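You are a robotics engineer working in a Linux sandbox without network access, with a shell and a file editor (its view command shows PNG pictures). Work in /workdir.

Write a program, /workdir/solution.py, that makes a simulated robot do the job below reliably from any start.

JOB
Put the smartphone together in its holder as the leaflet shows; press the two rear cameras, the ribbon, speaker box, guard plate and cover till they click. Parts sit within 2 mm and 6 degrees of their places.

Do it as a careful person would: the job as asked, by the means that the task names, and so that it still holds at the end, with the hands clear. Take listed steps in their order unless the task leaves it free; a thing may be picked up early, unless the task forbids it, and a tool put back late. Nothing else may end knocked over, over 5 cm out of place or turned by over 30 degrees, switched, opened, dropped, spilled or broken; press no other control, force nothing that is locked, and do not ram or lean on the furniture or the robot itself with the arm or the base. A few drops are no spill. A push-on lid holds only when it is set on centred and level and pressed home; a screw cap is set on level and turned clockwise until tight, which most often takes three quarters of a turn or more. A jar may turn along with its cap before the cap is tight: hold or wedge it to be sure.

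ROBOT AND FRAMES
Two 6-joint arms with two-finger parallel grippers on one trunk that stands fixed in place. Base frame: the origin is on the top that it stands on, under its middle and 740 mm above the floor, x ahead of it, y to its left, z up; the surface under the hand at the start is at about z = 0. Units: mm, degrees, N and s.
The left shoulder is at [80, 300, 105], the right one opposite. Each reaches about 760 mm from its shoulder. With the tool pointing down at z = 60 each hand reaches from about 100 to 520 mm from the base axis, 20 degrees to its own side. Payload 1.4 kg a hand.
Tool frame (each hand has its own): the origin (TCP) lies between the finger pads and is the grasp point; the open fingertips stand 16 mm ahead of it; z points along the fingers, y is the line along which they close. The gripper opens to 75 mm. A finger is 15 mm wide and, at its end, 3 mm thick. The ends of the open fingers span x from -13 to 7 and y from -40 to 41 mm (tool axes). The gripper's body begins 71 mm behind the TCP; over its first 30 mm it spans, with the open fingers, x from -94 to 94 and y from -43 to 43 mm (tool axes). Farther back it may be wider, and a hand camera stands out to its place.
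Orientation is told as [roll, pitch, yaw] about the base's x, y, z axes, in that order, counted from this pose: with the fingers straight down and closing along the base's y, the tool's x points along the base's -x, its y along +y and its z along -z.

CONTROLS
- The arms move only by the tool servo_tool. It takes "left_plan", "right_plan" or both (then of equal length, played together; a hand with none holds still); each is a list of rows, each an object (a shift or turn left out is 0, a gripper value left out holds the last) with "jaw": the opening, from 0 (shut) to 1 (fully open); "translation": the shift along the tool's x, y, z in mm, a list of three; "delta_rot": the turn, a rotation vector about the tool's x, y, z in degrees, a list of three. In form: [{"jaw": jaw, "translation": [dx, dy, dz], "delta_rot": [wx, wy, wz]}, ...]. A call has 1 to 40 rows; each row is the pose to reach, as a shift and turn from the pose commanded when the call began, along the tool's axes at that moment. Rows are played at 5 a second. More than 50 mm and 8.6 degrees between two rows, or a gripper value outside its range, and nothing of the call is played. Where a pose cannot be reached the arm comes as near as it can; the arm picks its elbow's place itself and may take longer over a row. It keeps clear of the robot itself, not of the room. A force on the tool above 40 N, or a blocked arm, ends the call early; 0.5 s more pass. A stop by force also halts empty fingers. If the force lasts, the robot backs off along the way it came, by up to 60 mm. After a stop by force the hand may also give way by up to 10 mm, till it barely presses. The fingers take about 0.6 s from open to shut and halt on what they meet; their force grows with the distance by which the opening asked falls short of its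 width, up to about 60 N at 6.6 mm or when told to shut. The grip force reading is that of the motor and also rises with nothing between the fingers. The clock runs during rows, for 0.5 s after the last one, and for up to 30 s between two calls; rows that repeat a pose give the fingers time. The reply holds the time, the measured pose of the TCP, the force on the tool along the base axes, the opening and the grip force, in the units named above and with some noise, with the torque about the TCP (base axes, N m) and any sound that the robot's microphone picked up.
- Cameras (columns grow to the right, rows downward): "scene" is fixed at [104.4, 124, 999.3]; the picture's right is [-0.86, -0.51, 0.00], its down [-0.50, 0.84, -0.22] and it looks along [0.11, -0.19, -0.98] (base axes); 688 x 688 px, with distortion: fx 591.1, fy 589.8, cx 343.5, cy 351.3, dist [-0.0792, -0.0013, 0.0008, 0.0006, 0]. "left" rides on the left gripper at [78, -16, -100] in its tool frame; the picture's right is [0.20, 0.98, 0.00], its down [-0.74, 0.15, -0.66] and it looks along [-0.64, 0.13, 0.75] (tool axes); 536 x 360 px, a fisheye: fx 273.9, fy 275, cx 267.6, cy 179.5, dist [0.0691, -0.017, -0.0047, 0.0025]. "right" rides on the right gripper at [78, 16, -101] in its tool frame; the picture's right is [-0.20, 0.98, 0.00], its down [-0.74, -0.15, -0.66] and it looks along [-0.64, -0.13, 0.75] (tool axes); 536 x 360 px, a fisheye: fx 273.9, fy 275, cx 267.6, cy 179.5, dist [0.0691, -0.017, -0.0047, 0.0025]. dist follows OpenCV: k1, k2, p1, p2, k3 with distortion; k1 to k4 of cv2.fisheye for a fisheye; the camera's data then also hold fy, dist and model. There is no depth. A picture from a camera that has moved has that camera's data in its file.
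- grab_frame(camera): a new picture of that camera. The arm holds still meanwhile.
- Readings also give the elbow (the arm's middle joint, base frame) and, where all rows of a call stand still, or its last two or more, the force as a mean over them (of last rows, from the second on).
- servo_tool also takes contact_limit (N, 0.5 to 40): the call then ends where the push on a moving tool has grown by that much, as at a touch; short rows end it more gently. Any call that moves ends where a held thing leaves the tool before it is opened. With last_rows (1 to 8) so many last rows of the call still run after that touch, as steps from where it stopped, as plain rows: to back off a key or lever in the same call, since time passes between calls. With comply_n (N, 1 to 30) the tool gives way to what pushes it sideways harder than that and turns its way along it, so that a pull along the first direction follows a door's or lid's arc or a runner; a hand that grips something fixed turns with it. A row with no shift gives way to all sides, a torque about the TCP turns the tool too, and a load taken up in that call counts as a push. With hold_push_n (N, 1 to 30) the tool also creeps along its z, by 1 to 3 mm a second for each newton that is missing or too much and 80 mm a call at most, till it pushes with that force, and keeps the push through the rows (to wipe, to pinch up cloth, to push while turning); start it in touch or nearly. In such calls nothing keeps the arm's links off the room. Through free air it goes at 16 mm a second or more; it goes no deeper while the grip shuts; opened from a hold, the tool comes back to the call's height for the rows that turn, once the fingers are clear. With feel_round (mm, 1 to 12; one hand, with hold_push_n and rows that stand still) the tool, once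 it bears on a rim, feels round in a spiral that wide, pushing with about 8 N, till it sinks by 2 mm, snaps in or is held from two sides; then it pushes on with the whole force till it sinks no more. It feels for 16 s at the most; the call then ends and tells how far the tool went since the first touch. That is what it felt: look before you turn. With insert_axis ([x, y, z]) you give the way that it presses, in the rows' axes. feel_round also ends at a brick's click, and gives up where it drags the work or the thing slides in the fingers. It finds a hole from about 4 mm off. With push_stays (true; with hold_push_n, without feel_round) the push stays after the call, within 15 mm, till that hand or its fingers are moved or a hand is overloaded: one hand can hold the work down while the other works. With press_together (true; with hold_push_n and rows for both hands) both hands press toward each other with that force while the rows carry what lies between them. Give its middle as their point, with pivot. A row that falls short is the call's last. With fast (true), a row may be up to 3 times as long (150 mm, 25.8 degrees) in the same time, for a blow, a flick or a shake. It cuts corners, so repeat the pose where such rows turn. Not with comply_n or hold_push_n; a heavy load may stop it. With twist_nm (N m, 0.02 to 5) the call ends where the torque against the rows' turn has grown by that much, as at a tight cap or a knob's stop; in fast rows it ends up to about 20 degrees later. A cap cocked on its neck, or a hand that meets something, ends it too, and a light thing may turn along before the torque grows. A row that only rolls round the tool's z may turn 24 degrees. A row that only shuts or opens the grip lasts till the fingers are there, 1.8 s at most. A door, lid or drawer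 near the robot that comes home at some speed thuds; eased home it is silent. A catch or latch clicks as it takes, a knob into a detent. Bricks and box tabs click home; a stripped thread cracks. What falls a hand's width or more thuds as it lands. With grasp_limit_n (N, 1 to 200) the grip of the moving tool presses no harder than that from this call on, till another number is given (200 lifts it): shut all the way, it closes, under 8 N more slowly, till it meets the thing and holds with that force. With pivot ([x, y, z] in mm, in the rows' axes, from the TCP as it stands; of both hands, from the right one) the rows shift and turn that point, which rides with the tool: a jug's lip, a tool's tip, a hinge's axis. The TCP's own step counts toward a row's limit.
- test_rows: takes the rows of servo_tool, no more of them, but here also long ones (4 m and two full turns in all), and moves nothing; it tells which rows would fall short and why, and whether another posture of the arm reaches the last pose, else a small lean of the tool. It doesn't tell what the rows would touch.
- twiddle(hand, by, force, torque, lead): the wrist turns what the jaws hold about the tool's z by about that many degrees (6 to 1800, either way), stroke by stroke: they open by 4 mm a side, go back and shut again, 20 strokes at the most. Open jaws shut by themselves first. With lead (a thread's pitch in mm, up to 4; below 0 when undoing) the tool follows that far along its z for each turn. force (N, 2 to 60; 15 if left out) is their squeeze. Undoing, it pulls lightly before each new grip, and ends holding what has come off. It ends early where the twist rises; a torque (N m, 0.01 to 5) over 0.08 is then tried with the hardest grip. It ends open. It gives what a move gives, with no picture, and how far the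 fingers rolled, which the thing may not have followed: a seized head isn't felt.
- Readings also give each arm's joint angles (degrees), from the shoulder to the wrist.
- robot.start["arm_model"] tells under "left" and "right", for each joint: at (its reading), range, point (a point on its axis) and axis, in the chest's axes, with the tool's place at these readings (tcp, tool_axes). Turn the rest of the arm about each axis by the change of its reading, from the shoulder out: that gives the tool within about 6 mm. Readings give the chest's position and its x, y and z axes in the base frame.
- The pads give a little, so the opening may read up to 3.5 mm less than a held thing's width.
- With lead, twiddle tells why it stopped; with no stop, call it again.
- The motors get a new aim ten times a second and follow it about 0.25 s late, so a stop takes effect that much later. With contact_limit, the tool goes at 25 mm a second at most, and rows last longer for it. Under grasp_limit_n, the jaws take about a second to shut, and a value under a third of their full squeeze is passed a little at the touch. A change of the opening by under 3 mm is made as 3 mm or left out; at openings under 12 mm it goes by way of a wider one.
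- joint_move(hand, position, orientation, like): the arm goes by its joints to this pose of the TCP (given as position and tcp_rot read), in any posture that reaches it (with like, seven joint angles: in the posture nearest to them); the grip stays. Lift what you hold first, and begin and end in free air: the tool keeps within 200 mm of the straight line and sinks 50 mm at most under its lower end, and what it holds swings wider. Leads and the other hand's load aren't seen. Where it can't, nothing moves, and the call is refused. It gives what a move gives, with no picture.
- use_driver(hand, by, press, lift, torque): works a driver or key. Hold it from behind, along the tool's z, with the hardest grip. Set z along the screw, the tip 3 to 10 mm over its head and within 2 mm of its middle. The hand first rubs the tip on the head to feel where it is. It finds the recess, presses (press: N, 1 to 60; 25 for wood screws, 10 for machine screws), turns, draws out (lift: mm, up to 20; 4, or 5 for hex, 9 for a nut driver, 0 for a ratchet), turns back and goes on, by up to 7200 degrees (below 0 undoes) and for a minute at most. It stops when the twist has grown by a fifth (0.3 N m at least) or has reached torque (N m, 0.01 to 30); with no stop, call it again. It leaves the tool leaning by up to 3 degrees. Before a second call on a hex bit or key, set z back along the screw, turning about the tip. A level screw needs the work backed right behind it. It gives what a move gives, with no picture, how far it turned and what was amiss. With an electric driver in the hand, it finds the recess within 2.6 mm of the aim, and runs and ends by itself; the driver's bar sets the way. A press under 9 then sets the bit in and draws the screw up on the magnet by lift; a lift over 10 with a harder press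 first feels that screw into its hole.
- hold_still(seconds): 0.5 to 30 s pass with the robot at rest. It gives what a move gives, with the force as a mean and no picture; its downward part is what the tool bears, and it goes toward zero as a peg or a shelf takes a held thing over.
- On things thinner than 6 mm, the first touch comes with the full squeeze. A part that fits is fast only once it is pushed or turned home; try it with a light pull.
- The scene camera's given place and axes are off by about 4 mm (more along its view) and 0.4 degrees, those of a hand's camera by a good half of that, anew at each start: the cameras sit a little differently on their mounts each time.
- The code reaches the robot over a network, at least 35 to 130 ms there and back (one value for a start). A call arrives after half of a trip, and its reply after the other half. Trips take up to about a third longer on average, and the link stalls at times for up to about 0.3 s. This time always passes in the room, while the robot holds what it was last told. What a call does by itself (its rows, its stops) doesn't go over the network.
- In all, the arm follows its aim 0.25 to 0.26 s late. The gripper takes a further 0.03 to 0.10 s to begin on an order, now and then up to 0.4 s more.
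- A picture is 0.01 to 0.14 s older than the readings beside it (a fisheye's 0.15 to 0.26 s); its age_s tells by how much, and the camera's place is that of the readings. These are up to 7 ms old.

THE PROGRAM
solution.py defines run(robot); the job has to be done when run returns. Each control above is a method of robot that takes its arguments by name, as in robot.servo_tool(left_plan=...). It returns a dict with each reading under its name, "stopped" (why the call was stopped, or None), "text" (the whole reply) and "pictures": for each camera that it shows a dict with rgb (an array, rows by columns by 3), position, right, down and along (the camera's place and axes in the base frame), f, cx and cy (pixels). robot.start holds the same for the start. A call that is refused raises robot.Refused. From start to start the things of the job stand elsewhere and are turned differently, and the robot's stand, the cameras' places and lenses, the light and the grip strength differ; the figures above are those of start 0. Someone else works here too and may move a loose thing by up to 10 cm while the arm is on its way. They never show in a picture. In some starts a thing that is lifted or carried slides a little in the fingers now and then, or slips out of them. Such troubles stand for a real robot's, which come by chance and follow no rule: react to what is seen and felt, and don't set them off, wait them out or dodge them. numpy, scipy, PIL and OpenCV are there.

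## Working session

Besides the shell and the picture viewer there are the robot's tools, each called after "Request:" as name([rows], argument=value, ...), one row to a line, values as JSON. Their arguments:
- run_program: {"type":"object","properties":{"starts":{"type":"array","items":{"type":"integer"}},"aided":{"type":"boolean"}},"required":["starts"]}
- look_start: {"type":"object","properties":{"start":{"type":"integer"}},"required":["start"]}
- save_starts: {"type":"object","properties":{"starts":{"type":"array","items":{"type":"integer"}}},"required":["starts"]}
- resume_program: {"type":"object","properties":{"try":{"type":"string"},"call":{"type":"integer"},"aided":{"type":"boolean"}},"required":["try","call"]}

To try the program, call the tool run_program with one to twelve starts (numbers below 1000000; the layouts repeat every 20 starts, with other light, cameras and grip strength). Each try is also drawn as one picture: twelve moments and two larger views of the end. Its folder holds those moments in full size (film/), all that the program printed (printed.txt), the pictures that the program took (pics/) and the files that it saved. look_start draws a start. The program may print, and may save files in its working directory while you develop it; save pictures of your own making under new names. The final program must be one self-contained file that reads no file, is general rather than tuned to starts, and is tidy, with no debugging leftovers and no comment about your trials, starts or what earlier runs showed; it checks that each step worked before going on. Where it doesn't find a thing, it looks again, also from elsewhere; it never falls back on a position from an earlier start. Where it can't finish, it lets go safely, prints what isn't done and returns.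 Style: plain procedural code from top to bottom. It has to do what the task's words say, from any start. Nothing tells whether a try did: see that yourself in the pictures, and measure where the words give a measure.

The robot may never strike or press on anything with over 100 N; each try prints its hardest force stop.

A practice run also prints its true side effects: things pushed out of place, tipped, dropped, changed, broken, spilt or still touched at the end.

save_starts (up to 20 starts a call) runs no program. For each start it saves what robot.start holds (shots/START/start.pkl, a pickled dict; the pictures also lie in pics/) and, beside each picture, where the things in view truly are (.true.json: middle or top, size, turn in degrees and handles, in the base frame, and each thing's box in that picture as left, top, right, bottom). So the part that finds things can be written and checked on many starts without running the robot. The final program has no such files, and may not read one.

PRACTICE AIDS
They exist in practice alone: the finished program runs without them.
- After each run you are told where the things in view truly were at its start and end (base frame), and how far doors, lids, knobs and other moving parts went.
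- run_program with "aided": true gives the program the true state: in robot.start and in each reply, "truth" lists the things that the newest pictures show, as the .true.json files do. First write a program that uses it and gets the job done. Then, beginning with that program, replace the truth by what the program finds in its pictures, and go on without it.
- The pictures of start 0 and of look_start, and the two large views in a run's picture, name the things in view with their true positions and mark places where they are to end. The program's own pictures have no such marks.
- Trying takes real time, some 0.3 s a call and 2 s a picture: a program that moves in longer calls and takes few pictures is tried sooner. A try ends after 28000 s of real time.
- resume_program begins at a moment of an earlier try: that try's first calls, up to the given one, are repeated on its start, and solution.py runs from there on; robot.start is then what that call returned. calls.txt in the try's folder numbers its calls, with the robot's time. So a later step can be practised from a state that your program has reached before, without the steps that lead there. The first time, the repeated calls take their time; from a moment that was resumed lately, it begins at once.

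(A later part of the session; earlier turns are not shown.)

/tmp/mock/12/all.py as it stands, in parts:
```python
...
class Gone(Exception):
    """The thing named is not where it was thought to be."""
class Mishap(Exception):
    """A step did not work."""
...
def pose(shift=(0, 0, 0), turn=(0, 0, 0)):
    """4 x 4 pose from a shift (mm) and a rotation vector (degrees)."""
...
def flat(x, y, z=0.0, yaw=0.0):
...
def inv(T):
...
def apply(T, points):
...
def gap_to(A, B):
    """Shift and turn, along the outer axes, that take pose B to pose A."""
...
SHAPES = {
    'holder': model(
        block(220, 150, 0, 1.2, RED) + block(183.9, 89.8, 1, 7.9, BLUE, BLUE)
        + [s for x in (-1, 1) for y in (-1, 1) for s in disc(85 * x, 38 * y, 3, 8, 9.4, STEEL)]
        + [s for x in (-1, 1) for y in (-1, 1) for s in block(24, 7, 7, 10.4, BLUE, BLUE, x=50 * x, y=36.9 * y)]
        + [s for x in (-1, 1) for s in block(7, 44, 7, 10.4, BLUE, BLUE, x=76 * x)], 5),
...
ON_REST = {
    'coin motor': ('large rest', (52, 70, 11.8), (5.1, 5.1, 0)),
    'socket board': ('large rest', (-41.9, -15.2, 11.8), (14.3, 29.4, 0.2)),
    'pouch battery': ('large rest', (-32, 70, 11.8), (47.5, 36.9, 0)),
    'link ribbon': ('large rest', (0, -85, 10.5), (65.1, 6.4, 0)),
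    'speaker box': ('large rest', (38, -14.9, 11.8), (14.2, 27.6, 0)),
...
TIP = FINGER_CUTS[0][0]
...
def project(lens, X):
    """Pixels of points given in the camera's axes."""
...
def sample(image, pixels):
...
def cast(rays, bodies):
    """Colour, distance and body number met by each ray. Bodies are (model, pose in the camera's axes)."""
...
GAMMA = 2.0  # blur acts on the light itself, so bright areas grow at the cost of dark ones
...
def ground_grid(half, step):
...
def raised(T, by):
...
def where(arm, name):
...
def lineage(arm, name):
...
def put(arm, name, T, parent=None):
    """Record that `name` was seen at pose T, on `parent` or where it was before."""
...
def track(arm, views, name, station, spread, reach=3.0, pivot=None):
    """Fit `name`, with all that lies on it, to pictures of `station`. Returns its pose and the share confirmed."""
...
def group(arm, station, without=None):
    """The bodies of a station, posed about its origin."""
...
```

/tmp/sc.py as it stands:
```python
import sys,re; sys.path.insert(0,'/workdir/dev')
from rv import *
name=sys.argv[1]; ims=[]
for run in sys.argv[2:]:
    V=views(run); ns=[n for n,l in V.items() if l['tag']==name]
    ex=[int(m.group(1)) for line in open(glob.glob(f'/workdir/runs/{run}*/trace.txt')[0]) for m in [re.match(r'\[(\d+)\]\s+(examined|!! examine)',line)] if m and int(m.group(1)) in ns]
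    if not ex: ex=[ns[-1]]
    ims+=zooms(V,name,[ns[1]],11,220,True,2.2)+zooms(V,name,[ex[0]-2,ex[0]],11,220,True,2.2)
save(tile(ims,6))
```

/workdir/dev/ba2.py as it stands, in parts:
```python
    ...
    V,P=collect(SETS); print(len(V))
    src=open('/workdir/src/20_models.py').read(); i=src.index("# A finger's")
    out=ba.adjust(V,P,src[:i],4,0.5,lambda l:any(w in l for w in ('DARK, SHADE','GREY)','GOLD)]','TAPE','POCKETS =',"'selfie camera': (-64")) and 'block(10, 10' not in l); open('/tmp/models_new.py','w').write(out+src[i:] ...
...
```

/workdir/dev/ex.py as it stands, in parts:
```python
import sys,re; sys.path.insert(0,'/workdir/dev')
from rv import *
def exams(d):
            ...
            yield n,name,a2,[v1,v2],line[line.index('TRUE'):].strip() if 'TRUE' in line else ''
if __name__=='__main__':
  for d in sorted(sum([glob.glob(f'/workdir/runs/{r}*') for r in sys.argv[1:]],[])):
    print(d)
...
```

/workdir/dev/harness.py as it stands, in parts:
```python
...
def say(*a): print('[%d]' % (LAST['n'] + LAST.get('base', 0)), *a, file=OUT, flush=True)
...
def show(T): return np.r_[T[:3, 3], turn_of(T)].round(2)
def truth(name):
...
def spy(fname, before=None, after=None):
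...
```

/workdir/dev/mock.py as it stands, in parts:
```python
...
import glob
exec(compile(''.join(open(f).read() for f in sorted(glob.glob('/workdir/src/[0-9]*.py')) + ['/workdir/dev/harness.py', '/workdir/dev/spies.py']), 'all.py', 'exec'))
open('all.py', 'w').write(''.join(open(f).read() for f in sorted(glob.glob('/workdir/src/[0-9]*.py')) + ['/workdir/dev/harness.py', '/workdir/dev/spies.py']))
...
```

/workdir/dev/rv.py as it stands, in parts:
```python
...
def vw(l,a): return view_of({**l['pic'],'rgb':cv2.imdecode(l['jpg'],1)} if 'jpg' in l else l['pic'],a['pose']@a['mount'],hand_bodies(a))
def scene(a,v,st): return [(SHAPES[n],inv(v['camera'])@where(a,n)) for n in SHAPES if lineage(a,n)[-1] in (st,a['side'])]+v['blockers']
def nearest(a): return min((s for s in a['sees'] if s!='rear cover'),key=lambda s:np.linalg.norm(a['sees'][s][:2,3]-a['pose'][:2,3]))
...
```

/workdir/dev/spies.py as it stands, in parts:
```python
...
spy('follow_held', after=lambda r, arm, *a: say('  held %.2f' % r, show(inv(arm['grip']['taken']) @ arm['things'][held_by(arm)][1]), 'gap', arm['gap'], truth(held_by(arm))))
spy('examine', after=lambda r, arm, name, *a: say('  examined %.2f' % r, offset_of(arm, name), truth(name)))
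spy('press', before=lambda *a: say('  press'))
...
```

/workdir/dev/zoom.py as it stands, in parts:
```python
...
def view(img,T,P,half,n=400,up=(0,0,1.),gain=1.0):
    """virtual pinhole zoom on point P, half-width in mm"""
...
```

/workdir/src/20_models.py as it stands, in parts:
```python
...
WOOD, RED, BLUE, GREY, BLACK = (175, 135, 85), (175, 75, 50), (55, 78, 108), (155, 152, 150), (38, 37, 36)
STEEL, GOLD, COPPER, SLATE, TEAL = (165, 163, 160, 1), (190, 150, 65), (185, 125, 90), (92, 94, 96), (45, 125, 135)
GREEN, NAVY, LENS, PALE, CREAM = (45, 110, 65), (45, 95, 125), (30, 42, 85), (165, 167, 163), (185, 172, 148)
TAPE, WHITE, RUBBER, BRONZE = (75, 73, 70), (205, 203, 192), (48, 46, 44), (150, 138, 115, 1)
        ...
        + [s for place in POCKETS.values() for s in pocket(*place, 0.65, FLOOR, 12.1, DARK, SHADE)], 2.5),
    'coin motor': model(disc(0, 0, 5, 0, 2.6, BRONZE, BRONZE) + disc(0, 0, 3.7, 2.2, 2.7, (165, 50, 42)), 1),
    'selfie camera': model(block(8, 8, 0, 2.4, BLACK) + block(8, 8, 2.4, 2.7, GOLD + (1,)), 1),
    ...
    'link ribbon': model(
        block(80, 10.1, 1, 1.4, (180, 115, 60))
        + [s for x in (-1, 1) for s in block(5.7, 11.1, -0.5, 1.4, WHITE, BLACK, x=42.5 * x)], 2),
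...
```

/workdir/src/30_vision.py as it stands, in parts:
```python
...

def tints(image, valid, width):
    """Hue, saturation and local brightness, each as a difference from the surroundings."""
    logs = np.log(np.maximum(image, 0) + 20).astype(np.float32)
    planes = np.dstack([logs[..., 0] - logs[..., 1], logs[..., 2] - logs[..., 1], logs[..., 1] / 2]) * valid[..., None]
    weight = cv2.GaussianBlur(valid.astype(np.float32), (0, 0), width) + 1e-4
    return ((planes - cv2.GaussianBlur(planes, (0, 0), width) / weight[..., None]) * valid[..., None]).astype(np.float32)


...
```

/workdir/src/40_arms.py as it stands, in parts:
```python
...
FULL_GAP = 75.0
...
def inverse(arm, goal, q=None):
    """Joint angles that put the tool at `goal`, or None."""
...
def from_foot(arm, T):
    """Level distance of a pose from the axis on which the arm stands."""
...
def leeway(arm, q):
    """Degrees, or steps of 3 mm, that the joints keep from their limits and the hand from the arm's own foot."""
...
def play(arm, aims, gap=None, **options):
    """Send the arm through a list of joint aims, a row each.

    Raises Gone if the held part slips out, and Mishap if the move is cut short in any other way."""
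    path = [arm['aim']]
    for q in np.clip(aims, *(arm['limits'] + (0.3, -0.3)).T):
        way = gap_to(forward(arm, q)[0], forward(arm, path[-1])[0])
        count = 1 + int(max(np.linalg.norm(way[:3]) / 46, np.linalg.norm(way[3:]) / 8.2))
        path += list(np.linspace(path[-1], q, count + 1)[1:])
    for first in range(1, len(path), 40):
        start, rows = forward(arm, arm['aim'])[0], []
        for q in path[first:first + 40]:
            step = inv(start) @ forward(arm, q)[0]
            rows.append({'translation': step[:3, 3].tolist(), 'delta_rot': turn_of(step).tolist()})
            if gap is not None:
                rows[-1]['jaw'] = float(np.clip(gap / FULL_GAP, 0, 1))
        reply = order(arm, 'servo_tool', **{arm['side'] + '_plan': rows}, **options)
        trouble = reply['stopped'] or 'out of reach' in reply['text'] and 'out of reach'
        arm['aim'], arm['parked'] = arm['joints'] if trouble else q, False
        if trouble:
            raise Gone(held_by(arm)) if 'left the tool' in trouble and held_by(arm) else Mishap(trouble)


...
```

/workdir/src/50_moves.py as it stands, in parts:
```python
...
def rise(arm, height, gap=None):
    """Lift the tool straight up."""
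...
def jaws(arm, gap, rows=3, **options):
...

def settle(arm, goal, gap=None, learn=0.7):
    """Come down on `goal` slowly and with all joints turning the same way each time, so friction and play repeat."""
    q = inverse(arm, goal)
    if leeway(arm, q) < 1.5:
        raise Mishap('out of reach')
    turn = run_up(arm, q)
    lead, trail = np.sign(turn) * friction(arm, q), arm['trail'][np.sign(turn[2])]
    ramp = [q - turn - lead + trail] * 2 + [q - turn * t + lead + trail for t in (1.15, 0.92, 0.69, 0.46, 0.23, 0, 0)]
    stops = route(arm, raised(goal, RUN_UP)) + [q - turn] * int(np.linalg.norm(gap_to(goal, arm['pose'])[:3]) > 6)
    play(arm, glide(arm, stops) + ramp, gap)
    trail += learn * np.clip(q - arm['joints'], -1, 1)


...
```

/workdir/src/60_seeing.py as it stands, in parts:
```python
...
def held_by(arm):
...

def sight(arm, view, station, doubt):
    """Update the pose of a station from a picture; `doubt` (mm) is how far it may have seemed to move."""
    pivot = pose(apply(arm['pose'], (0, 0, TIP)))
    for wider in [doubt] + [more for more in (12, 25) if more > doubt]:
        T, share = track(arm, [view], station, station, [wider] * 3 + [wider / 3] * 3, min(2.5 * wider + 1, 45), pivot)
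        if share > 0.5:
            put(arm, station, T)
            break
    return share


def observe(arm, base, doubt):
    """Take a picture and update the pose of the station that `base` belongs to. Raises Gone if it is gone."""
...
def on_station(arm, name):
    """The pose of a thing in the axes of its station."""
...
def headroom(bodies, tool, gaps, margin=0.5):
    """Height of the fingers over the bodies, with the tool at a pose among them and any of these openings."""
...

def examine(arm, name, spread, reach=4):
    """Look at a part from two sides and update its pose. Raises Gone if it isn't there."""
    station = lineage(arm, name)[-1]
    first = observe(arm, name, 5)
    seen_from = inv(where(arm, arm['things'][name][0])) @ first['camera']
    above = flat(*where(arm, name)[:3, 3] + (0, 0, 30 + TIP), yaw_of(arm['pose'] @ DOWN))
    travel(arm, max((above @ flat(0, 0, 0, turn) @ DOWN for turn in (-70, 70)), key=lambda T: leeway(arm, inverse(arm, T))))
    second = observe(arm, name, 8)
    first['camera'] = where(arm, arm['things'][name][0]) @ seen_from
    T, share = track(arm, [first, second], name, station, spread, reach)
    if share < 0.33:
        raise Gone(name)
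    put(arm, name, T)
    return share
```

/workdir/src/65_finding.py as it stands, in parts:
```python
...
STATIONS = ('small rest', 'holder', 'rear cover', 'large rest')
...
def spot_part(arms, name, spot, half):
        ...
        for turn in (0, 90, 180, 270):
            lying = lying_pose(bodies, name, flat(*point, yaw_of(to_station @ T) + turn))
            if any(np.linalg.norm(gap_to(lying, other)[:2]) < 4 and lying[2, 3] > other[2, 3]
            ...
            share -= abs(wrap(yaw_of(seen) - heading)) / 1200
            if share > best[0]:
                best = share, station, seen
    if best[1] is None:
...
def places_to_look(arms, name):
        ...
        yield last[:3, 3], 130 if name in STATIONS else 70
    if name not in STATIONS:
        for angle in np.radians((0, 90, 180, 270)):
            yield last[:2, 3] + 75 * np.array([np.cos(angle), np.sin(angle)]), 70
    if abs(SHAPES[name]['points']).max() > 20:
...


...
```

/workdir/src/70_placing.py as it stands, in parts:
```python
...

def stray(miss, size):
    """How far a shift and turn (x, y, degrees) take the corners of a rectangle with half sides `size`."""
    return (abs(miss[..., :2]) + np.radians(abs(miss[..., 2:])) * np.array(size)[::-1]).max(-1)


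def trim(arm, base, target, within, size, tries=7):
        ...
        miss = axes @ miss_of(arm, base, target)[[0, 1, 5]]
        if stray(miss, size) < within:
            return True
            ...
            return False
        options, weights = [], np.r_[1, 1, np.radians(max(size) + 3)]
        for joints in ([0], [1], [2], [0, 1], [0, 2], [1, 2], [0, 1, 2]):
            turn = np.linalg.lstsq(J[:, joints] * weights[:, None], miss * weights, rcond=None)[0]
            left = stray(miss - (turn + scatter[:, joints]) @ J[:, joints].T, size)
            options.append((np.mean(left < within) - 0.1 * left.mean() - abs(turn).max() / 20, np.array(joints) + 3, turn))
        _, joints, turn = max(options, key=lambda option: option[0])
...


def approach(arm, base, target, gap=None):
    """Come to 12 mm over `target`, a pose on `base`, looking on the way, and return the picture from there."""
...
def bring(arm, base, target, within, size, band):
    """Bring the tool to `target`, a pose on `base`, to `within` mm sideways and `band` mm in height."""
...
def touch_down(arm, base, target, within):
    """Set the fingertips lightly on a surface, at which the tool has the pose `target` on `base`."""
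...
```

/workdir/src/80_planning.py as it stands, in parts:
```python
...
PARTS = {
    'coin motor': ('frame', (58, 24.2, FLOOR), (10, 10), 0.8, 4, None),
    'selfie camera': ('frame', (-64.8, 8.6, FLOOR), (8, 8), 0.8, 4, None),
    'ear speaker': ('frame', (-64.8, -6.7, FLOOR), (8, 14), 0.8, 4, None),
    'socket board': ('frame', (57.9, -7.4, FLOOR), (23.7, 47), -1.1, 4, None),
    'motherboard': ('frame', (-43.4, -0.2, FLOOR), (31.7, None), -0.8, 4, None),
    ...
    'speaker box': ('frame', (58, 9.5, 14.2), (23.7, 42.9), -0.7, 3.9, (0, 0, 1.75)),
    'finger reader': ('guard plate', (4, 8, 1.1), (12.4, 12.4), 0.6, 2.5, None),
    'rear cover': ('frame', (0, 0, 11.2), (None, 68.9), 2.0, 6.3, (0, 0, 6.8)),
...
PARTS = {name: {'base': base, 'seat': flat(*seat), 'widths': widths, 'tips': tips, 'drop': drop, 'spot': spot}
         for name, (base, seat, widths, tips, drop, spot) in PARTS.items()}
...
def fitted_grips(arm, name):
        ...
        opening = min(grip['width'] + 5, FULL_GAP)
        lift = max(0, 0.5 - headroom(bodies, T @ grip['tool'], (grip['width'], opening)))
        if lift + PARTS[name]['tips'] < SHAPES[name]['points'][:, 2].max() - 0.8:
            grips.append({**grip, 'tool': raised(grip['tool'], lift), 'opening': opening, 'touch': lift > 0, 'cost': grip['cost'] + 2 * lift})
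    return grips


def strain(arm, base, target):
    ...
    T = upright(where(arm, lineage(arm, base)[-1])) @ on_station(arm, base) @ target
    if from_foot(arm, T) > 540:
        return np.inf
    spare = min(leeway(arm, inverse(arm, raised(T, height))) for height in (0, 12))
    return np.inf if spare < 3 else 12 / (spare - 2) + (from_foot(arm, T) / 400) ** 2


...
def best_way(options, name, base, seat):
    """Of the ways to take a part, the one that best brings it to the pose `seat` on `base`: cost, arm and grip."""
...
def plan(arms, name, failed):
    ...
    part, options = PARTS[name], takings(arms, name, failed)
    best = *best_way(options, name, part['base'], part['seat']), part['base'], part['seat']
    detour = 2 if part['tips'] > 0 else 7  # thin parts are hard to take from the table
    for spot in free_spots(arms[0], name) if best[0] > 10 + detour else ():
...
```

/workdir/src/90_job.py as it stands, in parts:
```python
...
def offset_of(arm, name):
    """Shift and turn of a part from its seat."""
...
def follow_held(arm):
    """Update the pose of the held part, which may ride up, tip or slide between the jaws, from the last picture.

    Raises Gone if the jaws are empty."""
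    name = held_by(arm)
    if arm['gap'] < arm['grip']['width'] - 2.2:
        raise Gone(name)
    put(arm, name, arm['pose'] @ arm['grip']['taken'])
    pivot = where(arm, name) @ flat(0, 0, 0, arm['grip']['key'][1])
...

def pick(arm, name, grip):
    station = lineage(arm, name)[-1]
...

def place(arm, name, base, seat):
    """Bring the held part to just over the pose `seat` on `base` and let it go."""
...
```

View /tmp/v.png

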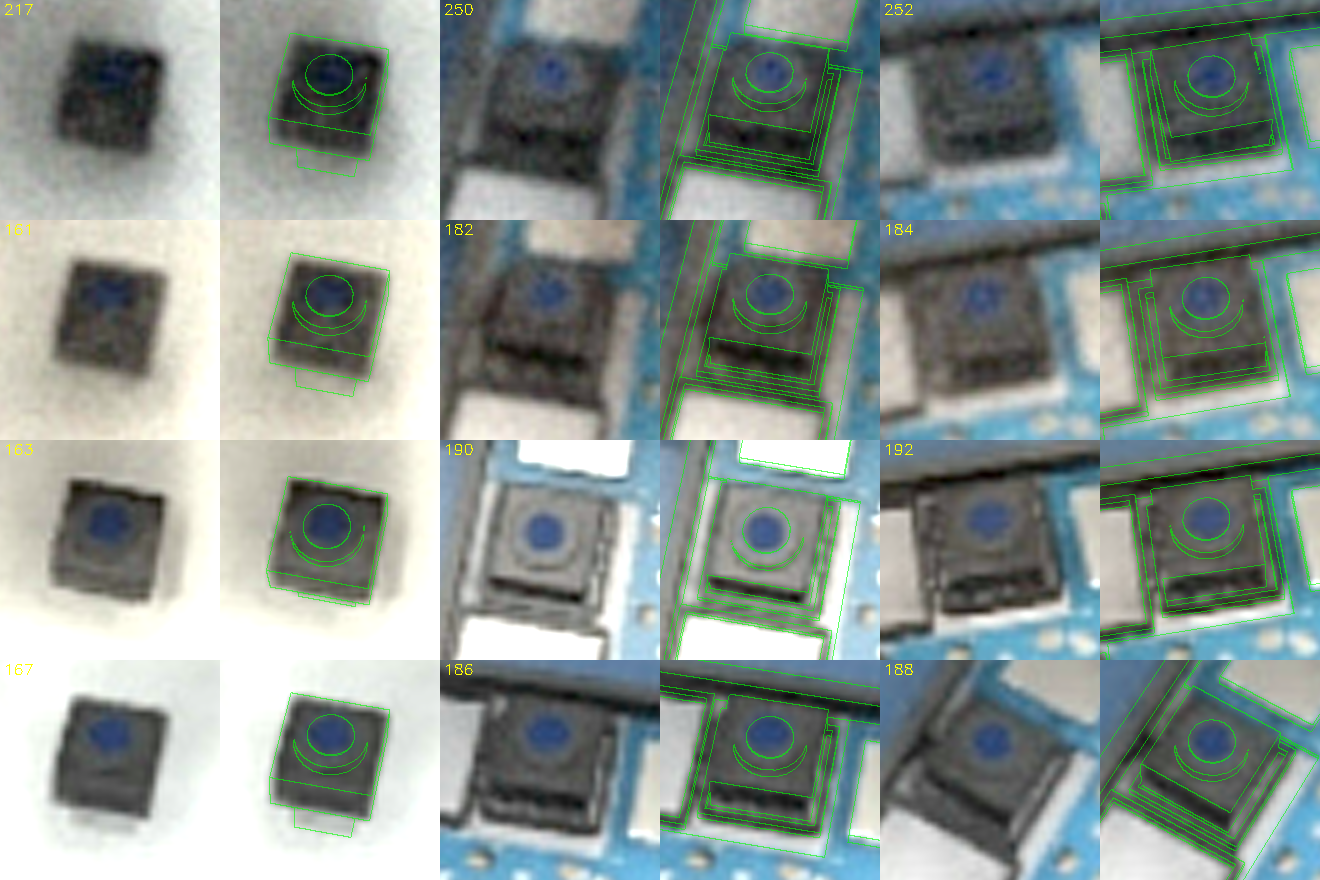

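```bash
cd /workdir && cat > dev/like.py <<'EOF'
import sys,re; sys.path.insert(0,'/workdir/dev')
from rv import *
from ex import exams
from multiprocessing import Pool
def likeness0(arm, view, name, station):
    size, to_camera = abs(SHAPES[name]['points']).max(0), inv(view['camera'])
    step = max(0.5, size[0] / 30)
    X = apply(to_camera @ where(arm, name), ground_grid(size[:2] + 5, step) + (0, 0, size[2] / 2))
    seen, errors = np.log(np.maximum(sample(view['image'], project(view['lens'], X)), 0) + 20), []
    for without in (None, name):
        bodies = [(body, to_camera @ where(arm, station) @ T) for body, T in group(arm, station, without)]
        drawn = cast(X / np.linalg.norm(X, axis=2, keepdims=True), bodies + view['blockers'])[0][..., :3]
        miss = seen - np.log(cv2.GaussianBlur(drawn ** GAMMA, (0, 0), 0.5 / step) ** (1 / GAMMA) + 20)
        errors.append(abs(miss - np.median(miss, axis=(0, 1))).mean())
    return (errors[1] - errors[0]) / sum(errors)
def job(d):
    out=[]; names=list(PARTS)
    for n,name,a,vs,tr in exams(d):
        k=names.index(name)
        for other in [name]+names[k+1:k+4]:
            if other=='finger reader' and k<9: continue
            b={**a,'things':dict(a['things'])}; p=PARTS[other]; b['things'][other]=(p['base'],raised(p['seat'],1.0*bool(p['spot'])))
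            if np.linalg.norm(where(b,other)[:2,3]-a['pose'][:2,3])>45: continue
            T,sh=track(b,vs,other,'holder',(1,1,0.4 if p['spot'] else 0.1,0.5,0.5,3),4); put(b,other,T)
            out.append((other,other==name,sh,np.mean([likeness0(b,v,other,'holder') for v in vs]),tr,d[-10:],n))
    return out
if __name__=='__main__':
    ds=sorted(sum([glob.glob(f'/workdir/runs/{r}*') for r in sys.argv[1:]],[]))
    R=sum(Pool(6).map(job,ds),[])
    for name in PARTS:
        for pos in (True,False):
            r=sorted([(x[3],x[2]) for x in R if x[0]==name and x[1]==pos],reverse=not pos)
            if r: print('%-14s'%name,'+' if pos else '-',' '.join('%.2f/%.2f'%x for x in r[:10]))
EOF
nproc; time python dev/like.py 028 027
```

```text
2
coin motor     + -0.01/0.38 -0.00/0.43 0.00/0.49 0.02/0.48 0.02/0.36 0.03/0.58 0.03/0.59
selfie camera  + 0.05/0.95 0.06/0.80 0.07/0.77 0.08/0.93 0.09/0.93 0.10/0.97 0.12/0.93
ear speaker    + 0.14/0.89 0.14/0.60 0.24/0.78 0.26/0.68 0.29/0.79 0.31/0.79 0.31/0.95
ear speaker    - -0.05/0.36 -0.07/0.53 -0.09/0.43 -0.09/0.42 -0.10/0.43 -0.15/0.41 -0.16/0.42
socket board   + 0.30/0.94 0.34/0.89 0.34/0.96 0.34/0.51 0.36/0.91 0.36/0.98 0.39/0.90
socket board   - -0.27/0.37 -0.28/0.25 -0.30/0.44 -0.42/0.45 -0.44/0.43 -0.44/0.41 -0.44/0.36
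motherboard    + 0.11/0.92 0.12/0.89 0.12/0.89 0.13/0.92 0.14/0.91
motherboard    - -0.12/0.29 -0.23/0.30 -0.23/0.30 -0.24/0.26 -0.25/0.29 -0.25/0.25 -0.25/0.34 -0.27/0.27 -0.27/0.27 -0.27/0.27
small camera   + 0.23/0.47 0.27/0.46 0.27/0.38 0.32/0.74
small camera   - -0.28/0.38 -0.31/0.21 -0.31/0.22 -0.31/0.21 -0.31/0.30 -0.32/0.30 -0.33/0.36 -0.34/0.14 -0.34/0.22 -0.34/0.26
large camera   + 0.19/0.77 0.19/0.81 0.19/0.72 0.20/0.75
large camera   - -0.28/0.33 -0.29/0.42 -0.29/0.39 -0.29/0.41 -0.30/0.29 -0.32/0.34 -0.32/0.45 -0.32/0.28 -0.33/0.29
pouch battery  + 0.14/0.37 0.28/0.87 0.32/0.85 0.34/0.88 0.34/0.88
pouch battery  - -0.34/0.50
link ribbon    + 0.17/0.89 0.19/0.91 0.24/0.94
link ribbon    - -0.17/0.07 -0.31/0.09 -0.31/0.06 -0.33/0.08 -0.35/0.10
guard plate    + 0.30/0.75 0.35/0.66 0.36/0.76
guard plate    - -0.07/0.20 -0.08/0.21 -0.08/0.19 -0.15/0.18
speaker box    + 0.20/0.60 0.30/0.77 0.35/0.66
finger reader  + 0.35/0.73 0.46/0.76 0.47/0.72
finger reader  - -0.42/0.27 -0.46/0.30 -0.47/0.22
rear cover     + 0.30/0.90 0.37/0.89 0.44/0.89
real	0m10.400s
user	0m17.855s
sys	0m0.658s
```

```bash
cd /workdir && python /tmp/sc.py 'coin motor' 028_start4 028_start17 028_start18 028_start12 028_start6
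```

```text
(no output)
```

View /tmp/v.png

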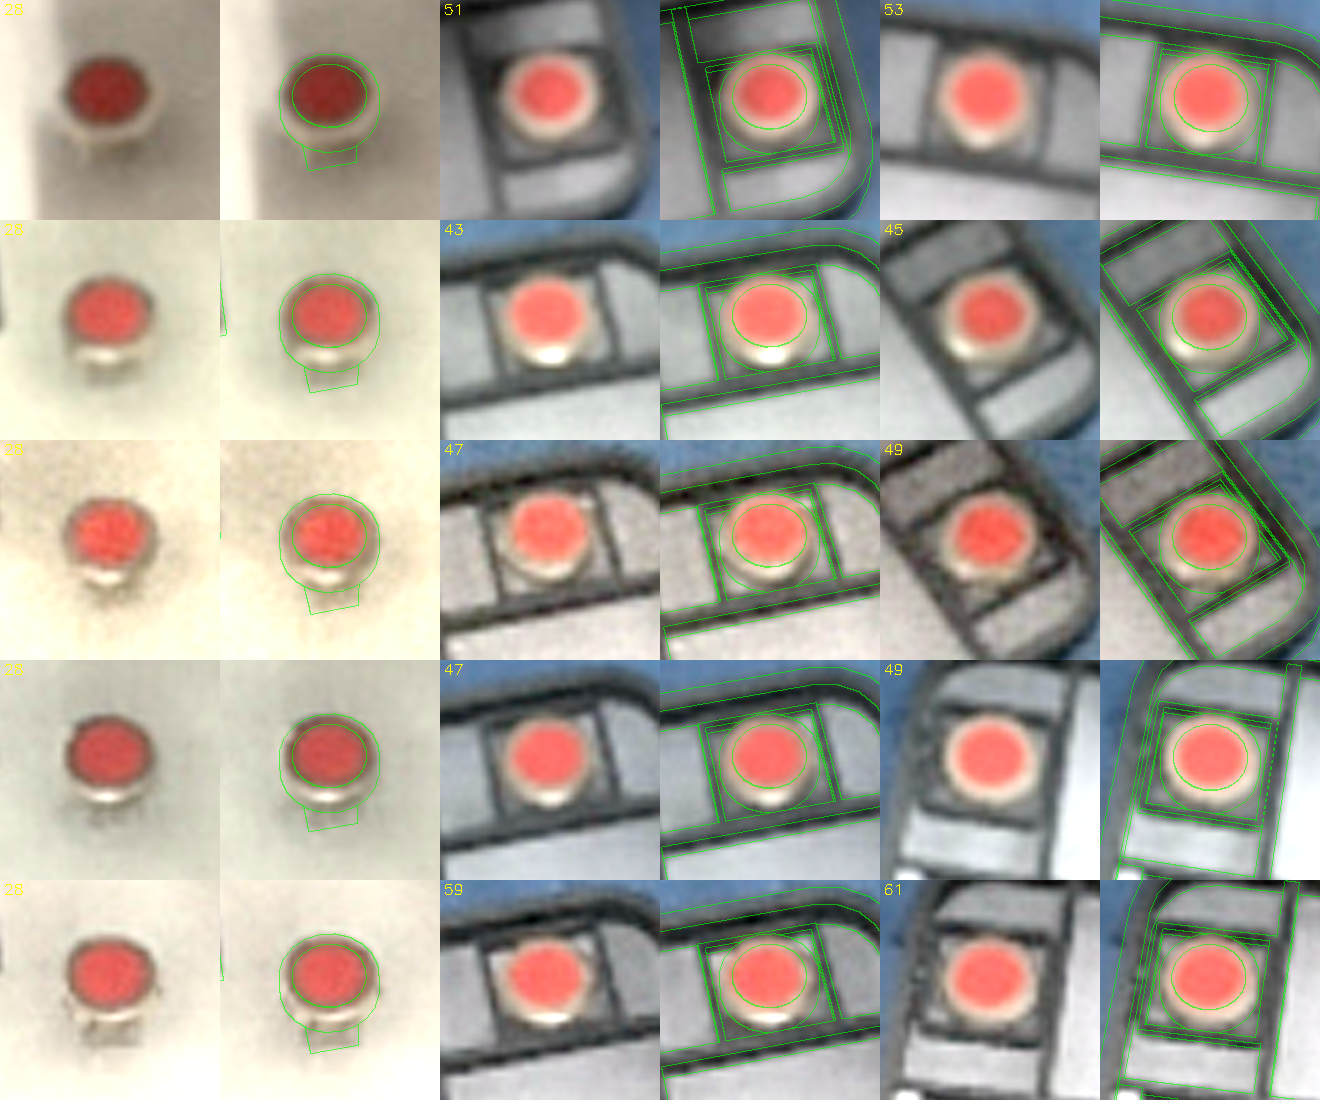

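```bash
cd /workdir && cat > dev/col.py <<'EOF'
import sys,re; sys.path.insert(0,'/workdir/dev')
from rv import *
from ex import exams
res={}
for d in sorted(sum([glob.glob(f'/workdir/runs/{r}*') for r in sys.argv[1:]],[])):
    for n,name,a,vs,tr in exams(d):
        if 'tilt 0' not in tr: continue
        p=PARTS[name]; T,sh=track(a,vs,name,'holder',(1,1,1 if p['spot'] else 0.1,0.5,0.5,3),4); put(a,name,T)
        if sh<0.35: continue
        for v in vs:
            size=abs(SHAPES[name]['points']).max(0); C=inv(v['camera'])
            X=apply(C@where(a,name),ground_grid(size[:2]+14,max(0.35,size[0]/50))+(0,0,size[2]/2)); rays=X/np.linalg.norm(X,axis=2,keepdims=True)
            names=[m for m in SHAPES if lineage(a,m)[-1]=='holder']; keys=[(m,k) for m in names for k in range(len(SHAPES[m]['solids']))]
            col,_,own=cast(rays,[({'solids':[SHAPES[m]['solids'][k]]},C@where(a,m)) for m,k in keys]+v['blockers'])
            px=project(v['lens'],X); seen=sample(v['image'],px); ok=(px>2).all(2)&(px<(533,357)).all(2)
            code=(own*7+col[...,0]).astype(np.float32); K=np.ones((3,3)); calm=(cv2.dilate(code,K)==cv2.erode(code,K))&ok&(own>=0)&(own<len(keys))
            ref=calm&np.isin(own,[i for i,(m,k) in enumerate(keys) if m in('frame','holder')])&(col[...,3]==0)
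            if ref.sum()<50: continue
            gain=np.exp(np.median(np.log((seen[ref]+5)/(col[ref][:,:3]+5)),0))
            for i in np.unique(own[calm]):
                for c in np.unique(col[calm&(own==i)],axis=0):
                    m=calm&(own==i)&(col==c).all(2)
                    if m.sum()>6 and keys[i][0] in (name,'frame','holder'): res.setdefault((keys[i][0],tuple(c.round().astype(int).tolist())),[]).append(np.median(seen[m],0)/gain)
for (m,c),v in sorted(res.items()):
    v=np.array(v)
    if len(v)>3: print('%-14s'%m,c,'->',np.median(v,0).round().astype(int),'G range',np.percentile(v[:,1],[10,90]).round().astype(int),len(v))
EOF
python dev/col.py 028 027
```

```text
coin motor     (150, 138, 115, 1) -> [122 102  91] G range [ 95 124] 14
coin motor     (165, 50, 42, 0) -> [196  67  60] G range [64 81] 14
ear speaker    (23, 22, 22, 0) -> [23 23 22] G range [18 34] 6
ear speaker    (38, 37, 36, 0) -> [42 42 41] G range [38 51] 12
ear speaker    (115, 115, 118, 1) -> [100 101 101] G range [ 94 126] 12
frame          (27, 26, 26, 0) -> [                  21                   24 -9223372036854775808] G range [14 43] 321
frame          (54, 53, 52, 0) -> [                  50                   52 -9223372036854775808] G range [38 69] 615
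frame          (75, 73, 70, 0) -> [                  69                   69 -9223372036854775808] G range [44 86] 44
frame          (93, 91, 90, 0) -> [                  90                   87 -9223372036854775808] G range [ 60 107] 30
frame          (155, 152, 150, 0) -> [                 137                  135 -9223372036854775808] G range [ 74 182] 189
frame          (190, 150, 65, 0) -> [                 141                  117 -9223372036854775808] G range [ 88 194] 44
guard plate    (92, 94, 96, 0) -> [82 88 92] G range [85 92] 6
guard plate    (185, 125, 90, 0) -> [130  92  71] G range [ 86 110] 6
holder         (55, 78, 108, 0) -> [                  57                   79 -9223372036854775808] G range [59 97] 310
holder         (165, 163, 160, 1) -> [136 136 132] G range [106 177] 16
holder         (175, 75, 50, 0) -> [                 135                   72 -9223372036854775808] G range [36 84] 46
large camera   (30, 42, 85, 0) -> [22 35 65] G range [29 38] 8
large camera   (38, 37, 36, 0) -> [54 57 57] G range [47 86] 8
large camera   (130, 130, 128, 1) -> [64 66 69] G range [35 96] 8
large camera   (175, 173, 170, 1) -> [143 148 145] G range [137 219] 8
link ribbon    (180, 115, 60, 0) -> [257 170  64] G range [104 202] 6
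link ribbon    (205, 203, 192, 0) -> [238 241 242] G range [135 595] 12
motherboard    (38, 37, 36, 0) -> [                  50                   48 -9223372036854775808] G range [33 68] 10
motherboard    (45, 95, 125, 0) -> [                  50                   86 -9223372036854775808] G range [75 90] 20
motherboard    (99, 98, 96, 1) -> [                  80                   96 -9223372036854775808] G range [ 91 109] 11
motherboard    (165, 163, 160, 1) -> [                 125                  122 -9223372036854775808] G range [114 135] 20
motherboard    (185, 125, 90, 0) -> [                 185                  132 -9223372036854775808] G range [116 142] 10
motherboard    (190, 150, 65, 0) -> [                 179                  149 -9223372036854775808] G range [ 75 182] 10
pouch battery  (38, 37, 36, 0) -> [31 31 18] G range [24 34] 8
pouch battery  (160, 165, 168, 1) -> [171 189 204] G range [181 202] 8
pouch battery  (200, 170, 35, 0) -> [162 150  19] G range [105 175] 8
rear cover     (30, 42, 85, 0) -> [31 32 42] G range [26 46] 5
rear cover     (38, 37, 36, 0) -> [25 26 26] G range [19 31] 6
rear cover     (45, 125, 135, 0) -> [38 86 90] G range [80 95] 6
selfie camera  (23, 22, 22, 0) -> [69 56 33] G range [31 89] 11
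selfie camera  (190, 150, 65, 1) -> [149 116  56] G range [100 151] 14
small camera   (27, 26, 26, 0) -> [20 21 20] G range [17 26] 8
small camera   (30, 42, 85, 0) -> [31 41 67] G range [36 49] 8
small camera   (54, 53, 52, 0) -> [46 48 50] G range [42 57] 16
socket board   (38, 37, 36, 0) -> [38 39 36] G range [30 56] 24
socket board   (45, 110, 65, 0) -> [40 87 58] G range [80 94] 12
socket board   (99, 98, 96, 1) -> [121 132 124] G range [105 148] 6
socket board   (165, 163, 160, 1) -> [128 125 122] G range [115 152] 12
socket board   (190, 150, 65, 0) -> [136 112  68] G range [ 64 160] 12
speaker box    (48, 47, 45, 0) -> [41 44 44] G range [35 47] 6
speaker box    (165, 163, 160, 1) -> [141 139 135] G range [127 186] 6
speaker box    (190, 150, 65, 0) -> [155 124  69] G range [ 63 151] 12/workdir/dev/col.py:19: RuntimeWarning: invalid value encountered in log
  gain=np.exp(np.median(np.log((seen[ref]+5)/(col[ref][:,:3]+5)),0))
/workdir/dev/col.py:26: RuntimeWarning: invalid value encountered in cast
  if len(v)>3: print('%-14s'%m,c,'->',np.median(v,0).round().astype(int),'G range',np.percentile(v[:,1],[10,90]).round().astype(int),len(v))
```

```bash
cd /workdir && rm -rf dev/src_old3 && cp -r src dev/src_old3 && python - <<'EOF'
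import re
p='src/20_models.py'; s=open(p).read()
s=s.replace("(165, 50, 42)), 1)","(190, 60, 52)), 1)").replace("(150, 138, 115, 1)","(135, 118, 100, 1)").replace("(190, 150, 65), (185, 125, 90)","(170, 135, 62), (175, 122, 86)")
s=s.replace("(45, 125, 135)","(42, 108, 116)").replace("(45, 110, 65)","(42, 98, 62)").replace("(180, 115, 60))","(205, 133, 60))").replace("(30, 42, 85)","(28, 40, 76)")
open(p,'w').write(s)
p='dev/like.py'; s=open(p).read()
a=s.index('def likeness0'); b=s.index('def job')
s=s[:a]+'''def planes(image):
    logs = np.log(np.maximum(image, 0) + 20).astype(np.float32)
    return np.dstack([logs[..., 0] - logs[..., 1], logs[..., 2] - logs[..., 1], logs[..., 1] / 2])
def likeness0(arm, view, name, station):
    size, to_camera = abs(SHAPES[name]['points']).max(0), inv(view['camera'])
    step = max(0.5, size[0] / 30)
    X = apply(to_camera @ where(arm, name), ground_grid(size[:2] + 8, step) + (0, 0, size[2] / 2))
    seen, misses = planes(sample(view['image'], project(view['lens'], X))), []
    for without in (None, name):
        bodies = [(body, to_camera @ where(arm, station) @ T) for body, T in group(arm, station, without)]
        drawn = cast(X / np.linalg.norm(X, axis=2, keepdims=True), bodies + view['blockers'])[0][..., :3]
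        miss = seen - planes(cv2.GaussianBlur(drawn ** GAMMA, (0, 0), 0.5 / step) ** (1 / GAMMA))
        misses.append(miss)
    weight = np.linalg.norm(misses[0] - misses[1], axis=2)
    errors = [(weight * np.linalg.norm(miss - np.median(miss, axis=(0, 1)), axis=2)).sum() for miss in misses]
    return (errors[1] - errors[0]) / (sum(errors) + 1e-6)
'''+s[b:]
s=s.replace("for other in [name]+names[k+1:k+4]:","for other in [name]+names[k+1:k+4]:").replace("Pool(6)","Pool(2)").replace("r[:10]","r[:7]")
open(p,'w').write(s)
EOF
python dev/like.py 028 027
```

```text
coin motor     + 0.40/0.46 0.44/0.38 0.47/0.50 0.52/0.54 0.55/0.47 0.56/0.49 0.57/0.53
selfie camera  + 0.48/0.80 0.50/0.88 0.50/0.78 0.50/0.78 0.50/0.85 0.50/0.95 0.57/0.91
ear speaker    + 0.32/0.60 0.49/0.89 0.49/0.68 0.55/0.79 0.57/0.78 0.59/0.79 0.66/0.95
ear speaker    - -0.22/0.36 -0.24/0.53 -0.34/0.42 -0.36/0.43 -0.40/0.43 -0.47/0.42 -0.50/0.41
socket board   + 0.41/0.94 0.42/0.88 0.43/0.93 0.44/0.52 0.46/0.90 0.48/0.97 0.50/0.90
socket board   - -0.73/0.27 -0.74/0.34 -0.75/0.17 -0.84/0.40 -0.84/0.39 -0.84/0.40 -0.85/0.29
motherboard    + 0.29/0.89 0.33/0.89 0.38/0.93 0.38/0.92 0.39/0.91
motherboard    - -0.59/0.28 -0.71/0.24 -0.73/0.27 -0.73/0.29 -0.73/0.29 -0.74/0.25 -0.76/0.30
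small camera   + 0.48/0.39 0.54/0.48 0.54/0.53 0.64/0.76
small camera   - -0.62/0.38 -0.66/0.28 -0.67/0.36 -0.67/0.28 -0.69/0.30 -0.70/0.22 -0.70/0.32
large camera   + 0.40/0.80 0.44/0.72 0.48/0.77 0.49/0.75
large camera   - -0.71/0.33 -0.72/0.40 -0.73/0.29 -0.74/0.29 -0.74/0.45 -0.75/0.27 -0.76/0.39
pouch battery  + -0.47/0.38 0.50/0.87 0.58/0.88 0.58/0.85 0.61/0.89
pouch battery  - -0.83/0.49
link ribbon    + 0.49/0.93 0.54/0.90 0.55/0.93
link ribbon    - -0.32/0.07 -0.61/0.06 -0.67/0.10 -0.68/0.09 -0.68/0.09
guard plate    + 0.72/0.67 0.73/0.75 0.75/0.76
guard plate    - -0.16/0.18 -0.20/0.17 -0.21/0.20 -0.21/0.21
speaker box    + 0.66/0.61 0.76/0.77 0.77/0.69
finger reader  + 0.70/0.73 0.78/0.76 0.79/0.72
finger reader  - -0.75/0.30 -0.79/0.22 -0.82/0.27
rear cover     + 0.46/0.86 0.56/0.80 0.59/0.84
```

```bash
cd /workdir && cat dev/sub.py && python - <<'EOF'
import sys; sys.path.insert(0,'dev')
def sub(f,a,b):
    p='src/'+f; s=open(p).read(); assert s.count(a)==1,(f,a,s.count(a)); open(p,'w').write(s.replace(a,b))
# likeness
sub('30_vision.py','''def tints(image, valid, width):
    """Hue, saturation and local brightness, each as a difference from the surroundings."""
    logs = np.log(np.maximum(image, 0) + 20).astype(np.float32)
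    planes = np.dstack([logs[..., 0] - logs[..., 1], logs[..., 2] - logs[..., 1], logs[..., 1] / 2]) * valid[..., None]
''','''def hues(image):
    """Red and blue as against green, and brightness, on a scale on which the light only adds a constant."""
    logs = np.log(np.maximum(image, 0) + 20).astype(np.float32)
    return np.dstack([logs[..., 0] - logs[..., 1], logs[..., 2] - logs[..., 1], logs[..., 1] / 2])


def tints(image, valid, width):
    """The hues of an image as differences from the surroundings."""
    planes = hues(image) * valid[..., None]
''')
sub('60_seeing.py','''def sight(arm, view, station, doubt):''','''def likeness(arm, view, name):
    """From -1 to 1: how much more the picture looks as it would with a part where it is thought to be than without."""
    station, size, to_camera = lineage(arm, name)[-1], abs(SHAPES[name]['points']).max(0), inv(view['camera'])
    step = max(0.5, size[0] / 30)
    X = apply(to_camera @ where(arm, name), ground_grid(size[:2] + 8, step) + (0, 0, size[2] / 2))
    seen, misses = hues(sample(view['image'], project(view['lens'], X))), []
    for without in (None, name):
        bodies = [(body, to_camera @ where(arm, station) @ T) for body, T in group(arm, station, without)]
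        drawn = cast(X / np.linalg.norm(X, axis=2, keepdims=True), bodies + view['blockers'])[0][..., :3]
        misses.append(seen - hues(cv2.GaussianBlur(drawn ** GAMMA, (0, 0), 0.5 / step) ** (1 / GAMMA)))
    weight = np.linalg.norm(misses[0] - misses[1], axis=2)
    errors = [(weight * np.linalg.norm(miss - np.median(miss, axis=(0, 1)), axis=2)).sum() for miss in misses]
    return (errors[1] - errors[0]) / (sum(errors) + 1e-6)


def sight(arm, view, station, doubt):''')
sub('60_seeing.py','''    T, share = track(arm, [first, second], name, station, spread, reach)
    if share < 0.33:
        raise Gone(name)
    put(arm, name, T)
    return share
''','''    return confirm(arm, [first, second], name, spread, reach)
''')
sub('60_seeing.py','''def examine(arm, name, spread, reach=4):
    """Look at a part from two sides and update its pose. Raises Gone if it isn't there."""
    station = lineage(arm, name)[-1]
''','''def confirm(arm, views, name, spread, reach):
    """Update the pose of a part from pictures. Raises Gone if it isn't there."""
    T, share = track(arm, views, name, lineage(arm, name)[-1], spread, reach)
    put(arm, name, T)
    like = np.mean([likeness(arm, view, name) for view in views])
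    if like < 0.1 or share + like < 0.6:
        raise Gone(name)
    return share, like


def examine(arm, name, spread, reach=4):
    """Look at a part from two sides and update its pose."""
''')
# lean where a joint is at its limit
sub('50_moves.py','''def settle(arm, goal, gap=None, learn=0.7):
    """Come down on `goal` slowly and with all joints turning the same way each time, so friction and play repeat."""
    q = inverse(arm, goal)
    if leeway(arm, q) < 1.5:
        raise Mishap('out of reach')
''','''def leaning_to(arm, goal):
    """Joint angles for `goal`, with the hand leaning a little about the fingertips if a joint is at its limit."""
    tip = apply(goal, (0, 0, TIP))
    axis = np.cross((0, 0, 1), tip - arm['points'][0])
    for angle in sorted(range(-7, 8), key=abs):
        q = inverse(arm, pose(tip, axis * angle / np.linalg.norm(axis)) @ pose(-tip) @ goal)
        if leeway(arm, q) > 2:
            return q
    raise Mishap('out of reach')


def settle(arm, goal, gap=None, learn=0.7):
    """Come down on `goal` slowly and with all joints turning the same way each time, so friction and play repeat."""
    q = leaning_to(arm, goal)
''')
# gap check in play
sub('40_arms.py','''        if trouble:
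            raise Gone(held_by(arm)) if 'left the tool' in trouble and held_by(arm) else Mishap(trouble)
''','''        if held_by(arm) and ('left the tool' in (trouble or '') or arm['gap'] < arm['grip']['width'] - 2.2):
            raise Gone(held_by(arm))
        if trouble:
            raise Mishap(trouble)
''')
# anisotropic trimming
sub('70_placing.py','''def stray(miss, size):
    """How far a shift and turn (x, y, degrees) take the corners of a rectangle with half sides `size`."""
    return (abs(miss[..., :2]) + np.radians(abs(miss[..., 2:])) * np.array(size)[::-1]).max(-1)
''','''def stray(miss, size, unit=1.0):
    """How far a shift and turn (x, y, degrees) take the corners of a rectangle with half sides `size`, counted in
    a unit that may differ between x and y."""
    return ((abs(miss[..., :2]) + np.radians(abs(miss[..., 2:])) * np.array(size)[::-1]) / unit).max(-1)
''')
sub('70_placing.py','if stray(miss, size) < within:','if stray(miss, size, within) < 1:')
sub('70_placing.py','options, weights = [], np.r_[1, 1, np.radians(max(size) + 3)]','options, weights = [], np.r_[np.min(within) / within * np.ones(2), np.radians(max(size) + 3)]')
sub('70_placing.py','''J[:, joints].T, size)
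            options.append((np.mean(left < within) - 0.1 * left.mean()''','''J[:, joints].T, size, within)
            options.append((np.mean(left < 1) - 0.03 * left.mean()''')
# planner
sub('80_planning.py','''        lift = max(0, 0.5 - headroom(bodies, T @ grip['tool'], (grip['width'], opening)))
''','''        room = headroom(bodies, T @ grip['tool'], (grip['width'], opening))
        lift = 0.5 - room if room < 1.5 else 0
''')
sub('80_planning.py',"""'touch': lift > 0, 'cost': grip['cost'] + 2 * lift})""","""'touch': room < 1.5,
                          'cost': grip['cost'] + 2 * max(0, lift)})""")
sub('80_planning.py','''    if from_foot(arm, T) > 540:
        return np.inf
    spare = min(leeway(arm, inverse(arm, raised(T, height))) for height in (0, 12))
    return np.inf if spare < 3 else 12 / (spare - 2) + (from_foot(arm, T) / 400) ** 2
''','''    other_foot = arm['points'][0, :2] * (1, -1)
    if from_foot(arm, T) > 540 or np.linalg.norm(T[:2, 3] - other_foot) < 190:
        return np.inf
    spare = min(leeway(arm, inverse(arm, raised(T, height))) for height in (0, 12))
    return np.inf if spare < -2 else (12 / (spare - 2) if spare > 3 else 24 - 4 * spare) + (from_foot(arm, T) / 400) ** 2
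''')
sub('80_planning.py','''    best = *best_way(options, name, part['base'], part['seat']), part['base'], part['seat']
''','''    cost, arm, grip = best_way(options, name, part['base'], part['seat'])
    stuck = sum(failed.count((each['side'], each['grip']['key'])) for each in arms if held_by(each))
    best = cost + 5 * max(0, stuck - 1), arm, grip, part['base'], part['seat']
''')
# pick
a=open('src/90_job.py').read(); i=a.index('def pick('); j=a.index('def place(')
a=a[:i]+'''def grasp(arm, name, grip):
    """Shut the jaws on a part, and anew if it has ridden up on one side while they centred it."""
    station, hold = lineage(arm, name)[-1], arm['aim' if grip['touch'] else 'joints']
    for tries_left in (2, 1, 0):
        play(arm, [hold] * 8, grip['width'] - 2.5, grasp_limit_n=15)
        if arm['gap'] < grip['width'] - 2.2:
            jaws(arm, grip['opening'])
            raise Mishap('the jaws missed the ' + name)
        if station == name:
            return
        view, pivot = observe(arm, name, 2), where(arm, name) @ flat(0, 0, 0, grip['key'][1])
        T = track(arm, [view], name, station, (0.3, 0.4, 0.8, 8, 2, 1), 5, pivot)[0]
        ride = gap_to(inv(pivot) @ T @ flat(0, 0, 0, grip['key'][1]), np.eye(4))
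        TRACE('  grasp', ride, 'gap', arm['gap'], truth(name))
        if abs(ride[3]) < 4 and ride[2] < 0.7 or not tries_left:
            return
        play(arm, [hold] * 4, min(grip['width'] + 3, FULL_GAP))


def pick(arm, name, grip):
    view = approach(arm, name, grip['tool'], grip['opening'])
    if name in arm['things']:
        confirm(arm, [view], name, (1, 1, 0.01, 0.01, 0.01, 3), 6)
    if grip['touch']:
        touch_down(arm, name, raised(grip['tool'], -0.7), 1.2)
    else:
        across = 0.25 if grip['width'] < 15 else 0.6
        bring(arm, name, grip['tool'], np.array((across, 1.0) if grip['key'][1] % 180 else (1.0, across)), (5, 5), 0.5)
    grasp(arm, name, grip)
    # The jaws centre the part between them and turn it square.
    error = gap_to(inv(arm['pose']) @ where(arm, name) @ grip['tool'], np.eye(4))
    arm['grip'] = {**grip, 'from': arm['pose'], 'taken': pose(error[:3] * (1, 0, 1), error[3:] * (0, 1, 0)) @ inv(grip['tool'])}
    arm['things'][name] = arm['side'], arm['grip']['taken']
    rise(arm, 14)


'''+a[j:]
open('src/90_job.py','w').write(a)
sub('90_job.py','''from the last picture.

    Raises Gone if the jaws are empty."""
    name = held_by(arm)
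    if arm['gap'] < arm['grip']['width'] - 2.2:
        raise Gone(name)
''','''from the last picture."""
    name = held_by(arm)
''')
sub('65_finding.py','''    if name not in STATIONS:
        for angle''','''    if name not in STATIONS:
        yield apply(where(arms[0], ON_REST[name][0]), ON_REST[name][1]), 70
        for angle''')
sub('65_finding.py',"if share > best[0]:\n                best = share, station, seen","put(trial, name, seen)\n            if share > best[0] - 0.8 and share + likeness(trial, view, name) > best[0]:\n                best = share + likeness(trial, view, name), station, seen")
s=open('dev/spies.py').read()
s=s.replace("spy('examine', after=lambda r, arm, name, *a: say('  examined %.2f' % r, offset_of(arm, name), truth(name)))","spy('confirm', after=lambda r, arm, views, name, *a: say('  examined %.2f %.2f' % r, offset_of(arm, name), truth(name)) if len(views) > 1 else say('  onrest %.2f %.2f' % r, show(inv(flat(*ON_REST[name][1])) @ on_station(arm, name))[[0, 1, 5]]))\nTRACE = say")
open('dev/spies.py','w').write(s)
EOF
grep -n "best = 0.5, None" -A22 src/65_finding.py
```

```text
def sub(f,a,b,n=1):
    f='/workdir/'+f; s=open(f).read(); assert a in s,(f,a); open(f,'w').write(s.replace(a,b) if n==0 else s.replace(a,b,n))
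def cut(f,a,b,new):
    f='/workdir/'+f; s=open(f).read(); i=s.index(a); j=len(s) if b is None else s.index(b,i+1); open(f,'w').write(s[:i]+new+s[j:])
61:    best = 0.5, None, None
62-    for T in search(view, [(SHAPES[name], np.eye(4))], area, (half, half), 6):
63-        station = min(near, key=lambda s: apart(s, T[:3, 3]))
64-        bodies, to_station = group(arm, station), inv(where(arm, station))
65-        ray = apply(to_station, np.linspace(T[:3, 3], eye, 400)[:60])
66-        point = ray[np.flatnonzero(np.r_[True, height_over(bodies, ray[1:]) < 0])[-1]]
67-        for turn in (0, 90, 180, 270):
68-            lying = lying_pose(bodies, name, flat(*point, yaw_of(to_station @ T) + turn))
69-            if any(np.linalg.norm(gap_to(lying, other)[:2]) < 4 and lying[2, 3] > other[2, 3]
70-                   for body, other in bodies if abs(body['points']).max() < 8):
71-                continue
72-            trial = {**arm, 'things': {**things, name: (station, lying)}}
73-            seen, share = track(trial, [view], name, station, (2, 2, 0.7, 3, 3, 6), 7)
74-            share -= abs(wrap(yaw_of(seen) - heading)) / 1200
75-            put(trial, name, seen)
76-            if share > best[0] - 0.8 and share + likeness(trial, view, name) > best[0]:
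77-                best = share + likeness(trial, view, name), station, seen
78-    if best[1] is None:
79-        return False
80-    put(arm, name, best[2], best[1])
81-    try:
82-        travel(arm, flat(*best[2][:3, 3] + (0, 0, 30 + TIP), yaw_of(arm['pose'] @ DOWN)) @ DOWN)
83-        examine(arm, name, (1, 1, 0.5, 2, 2, 4))
```

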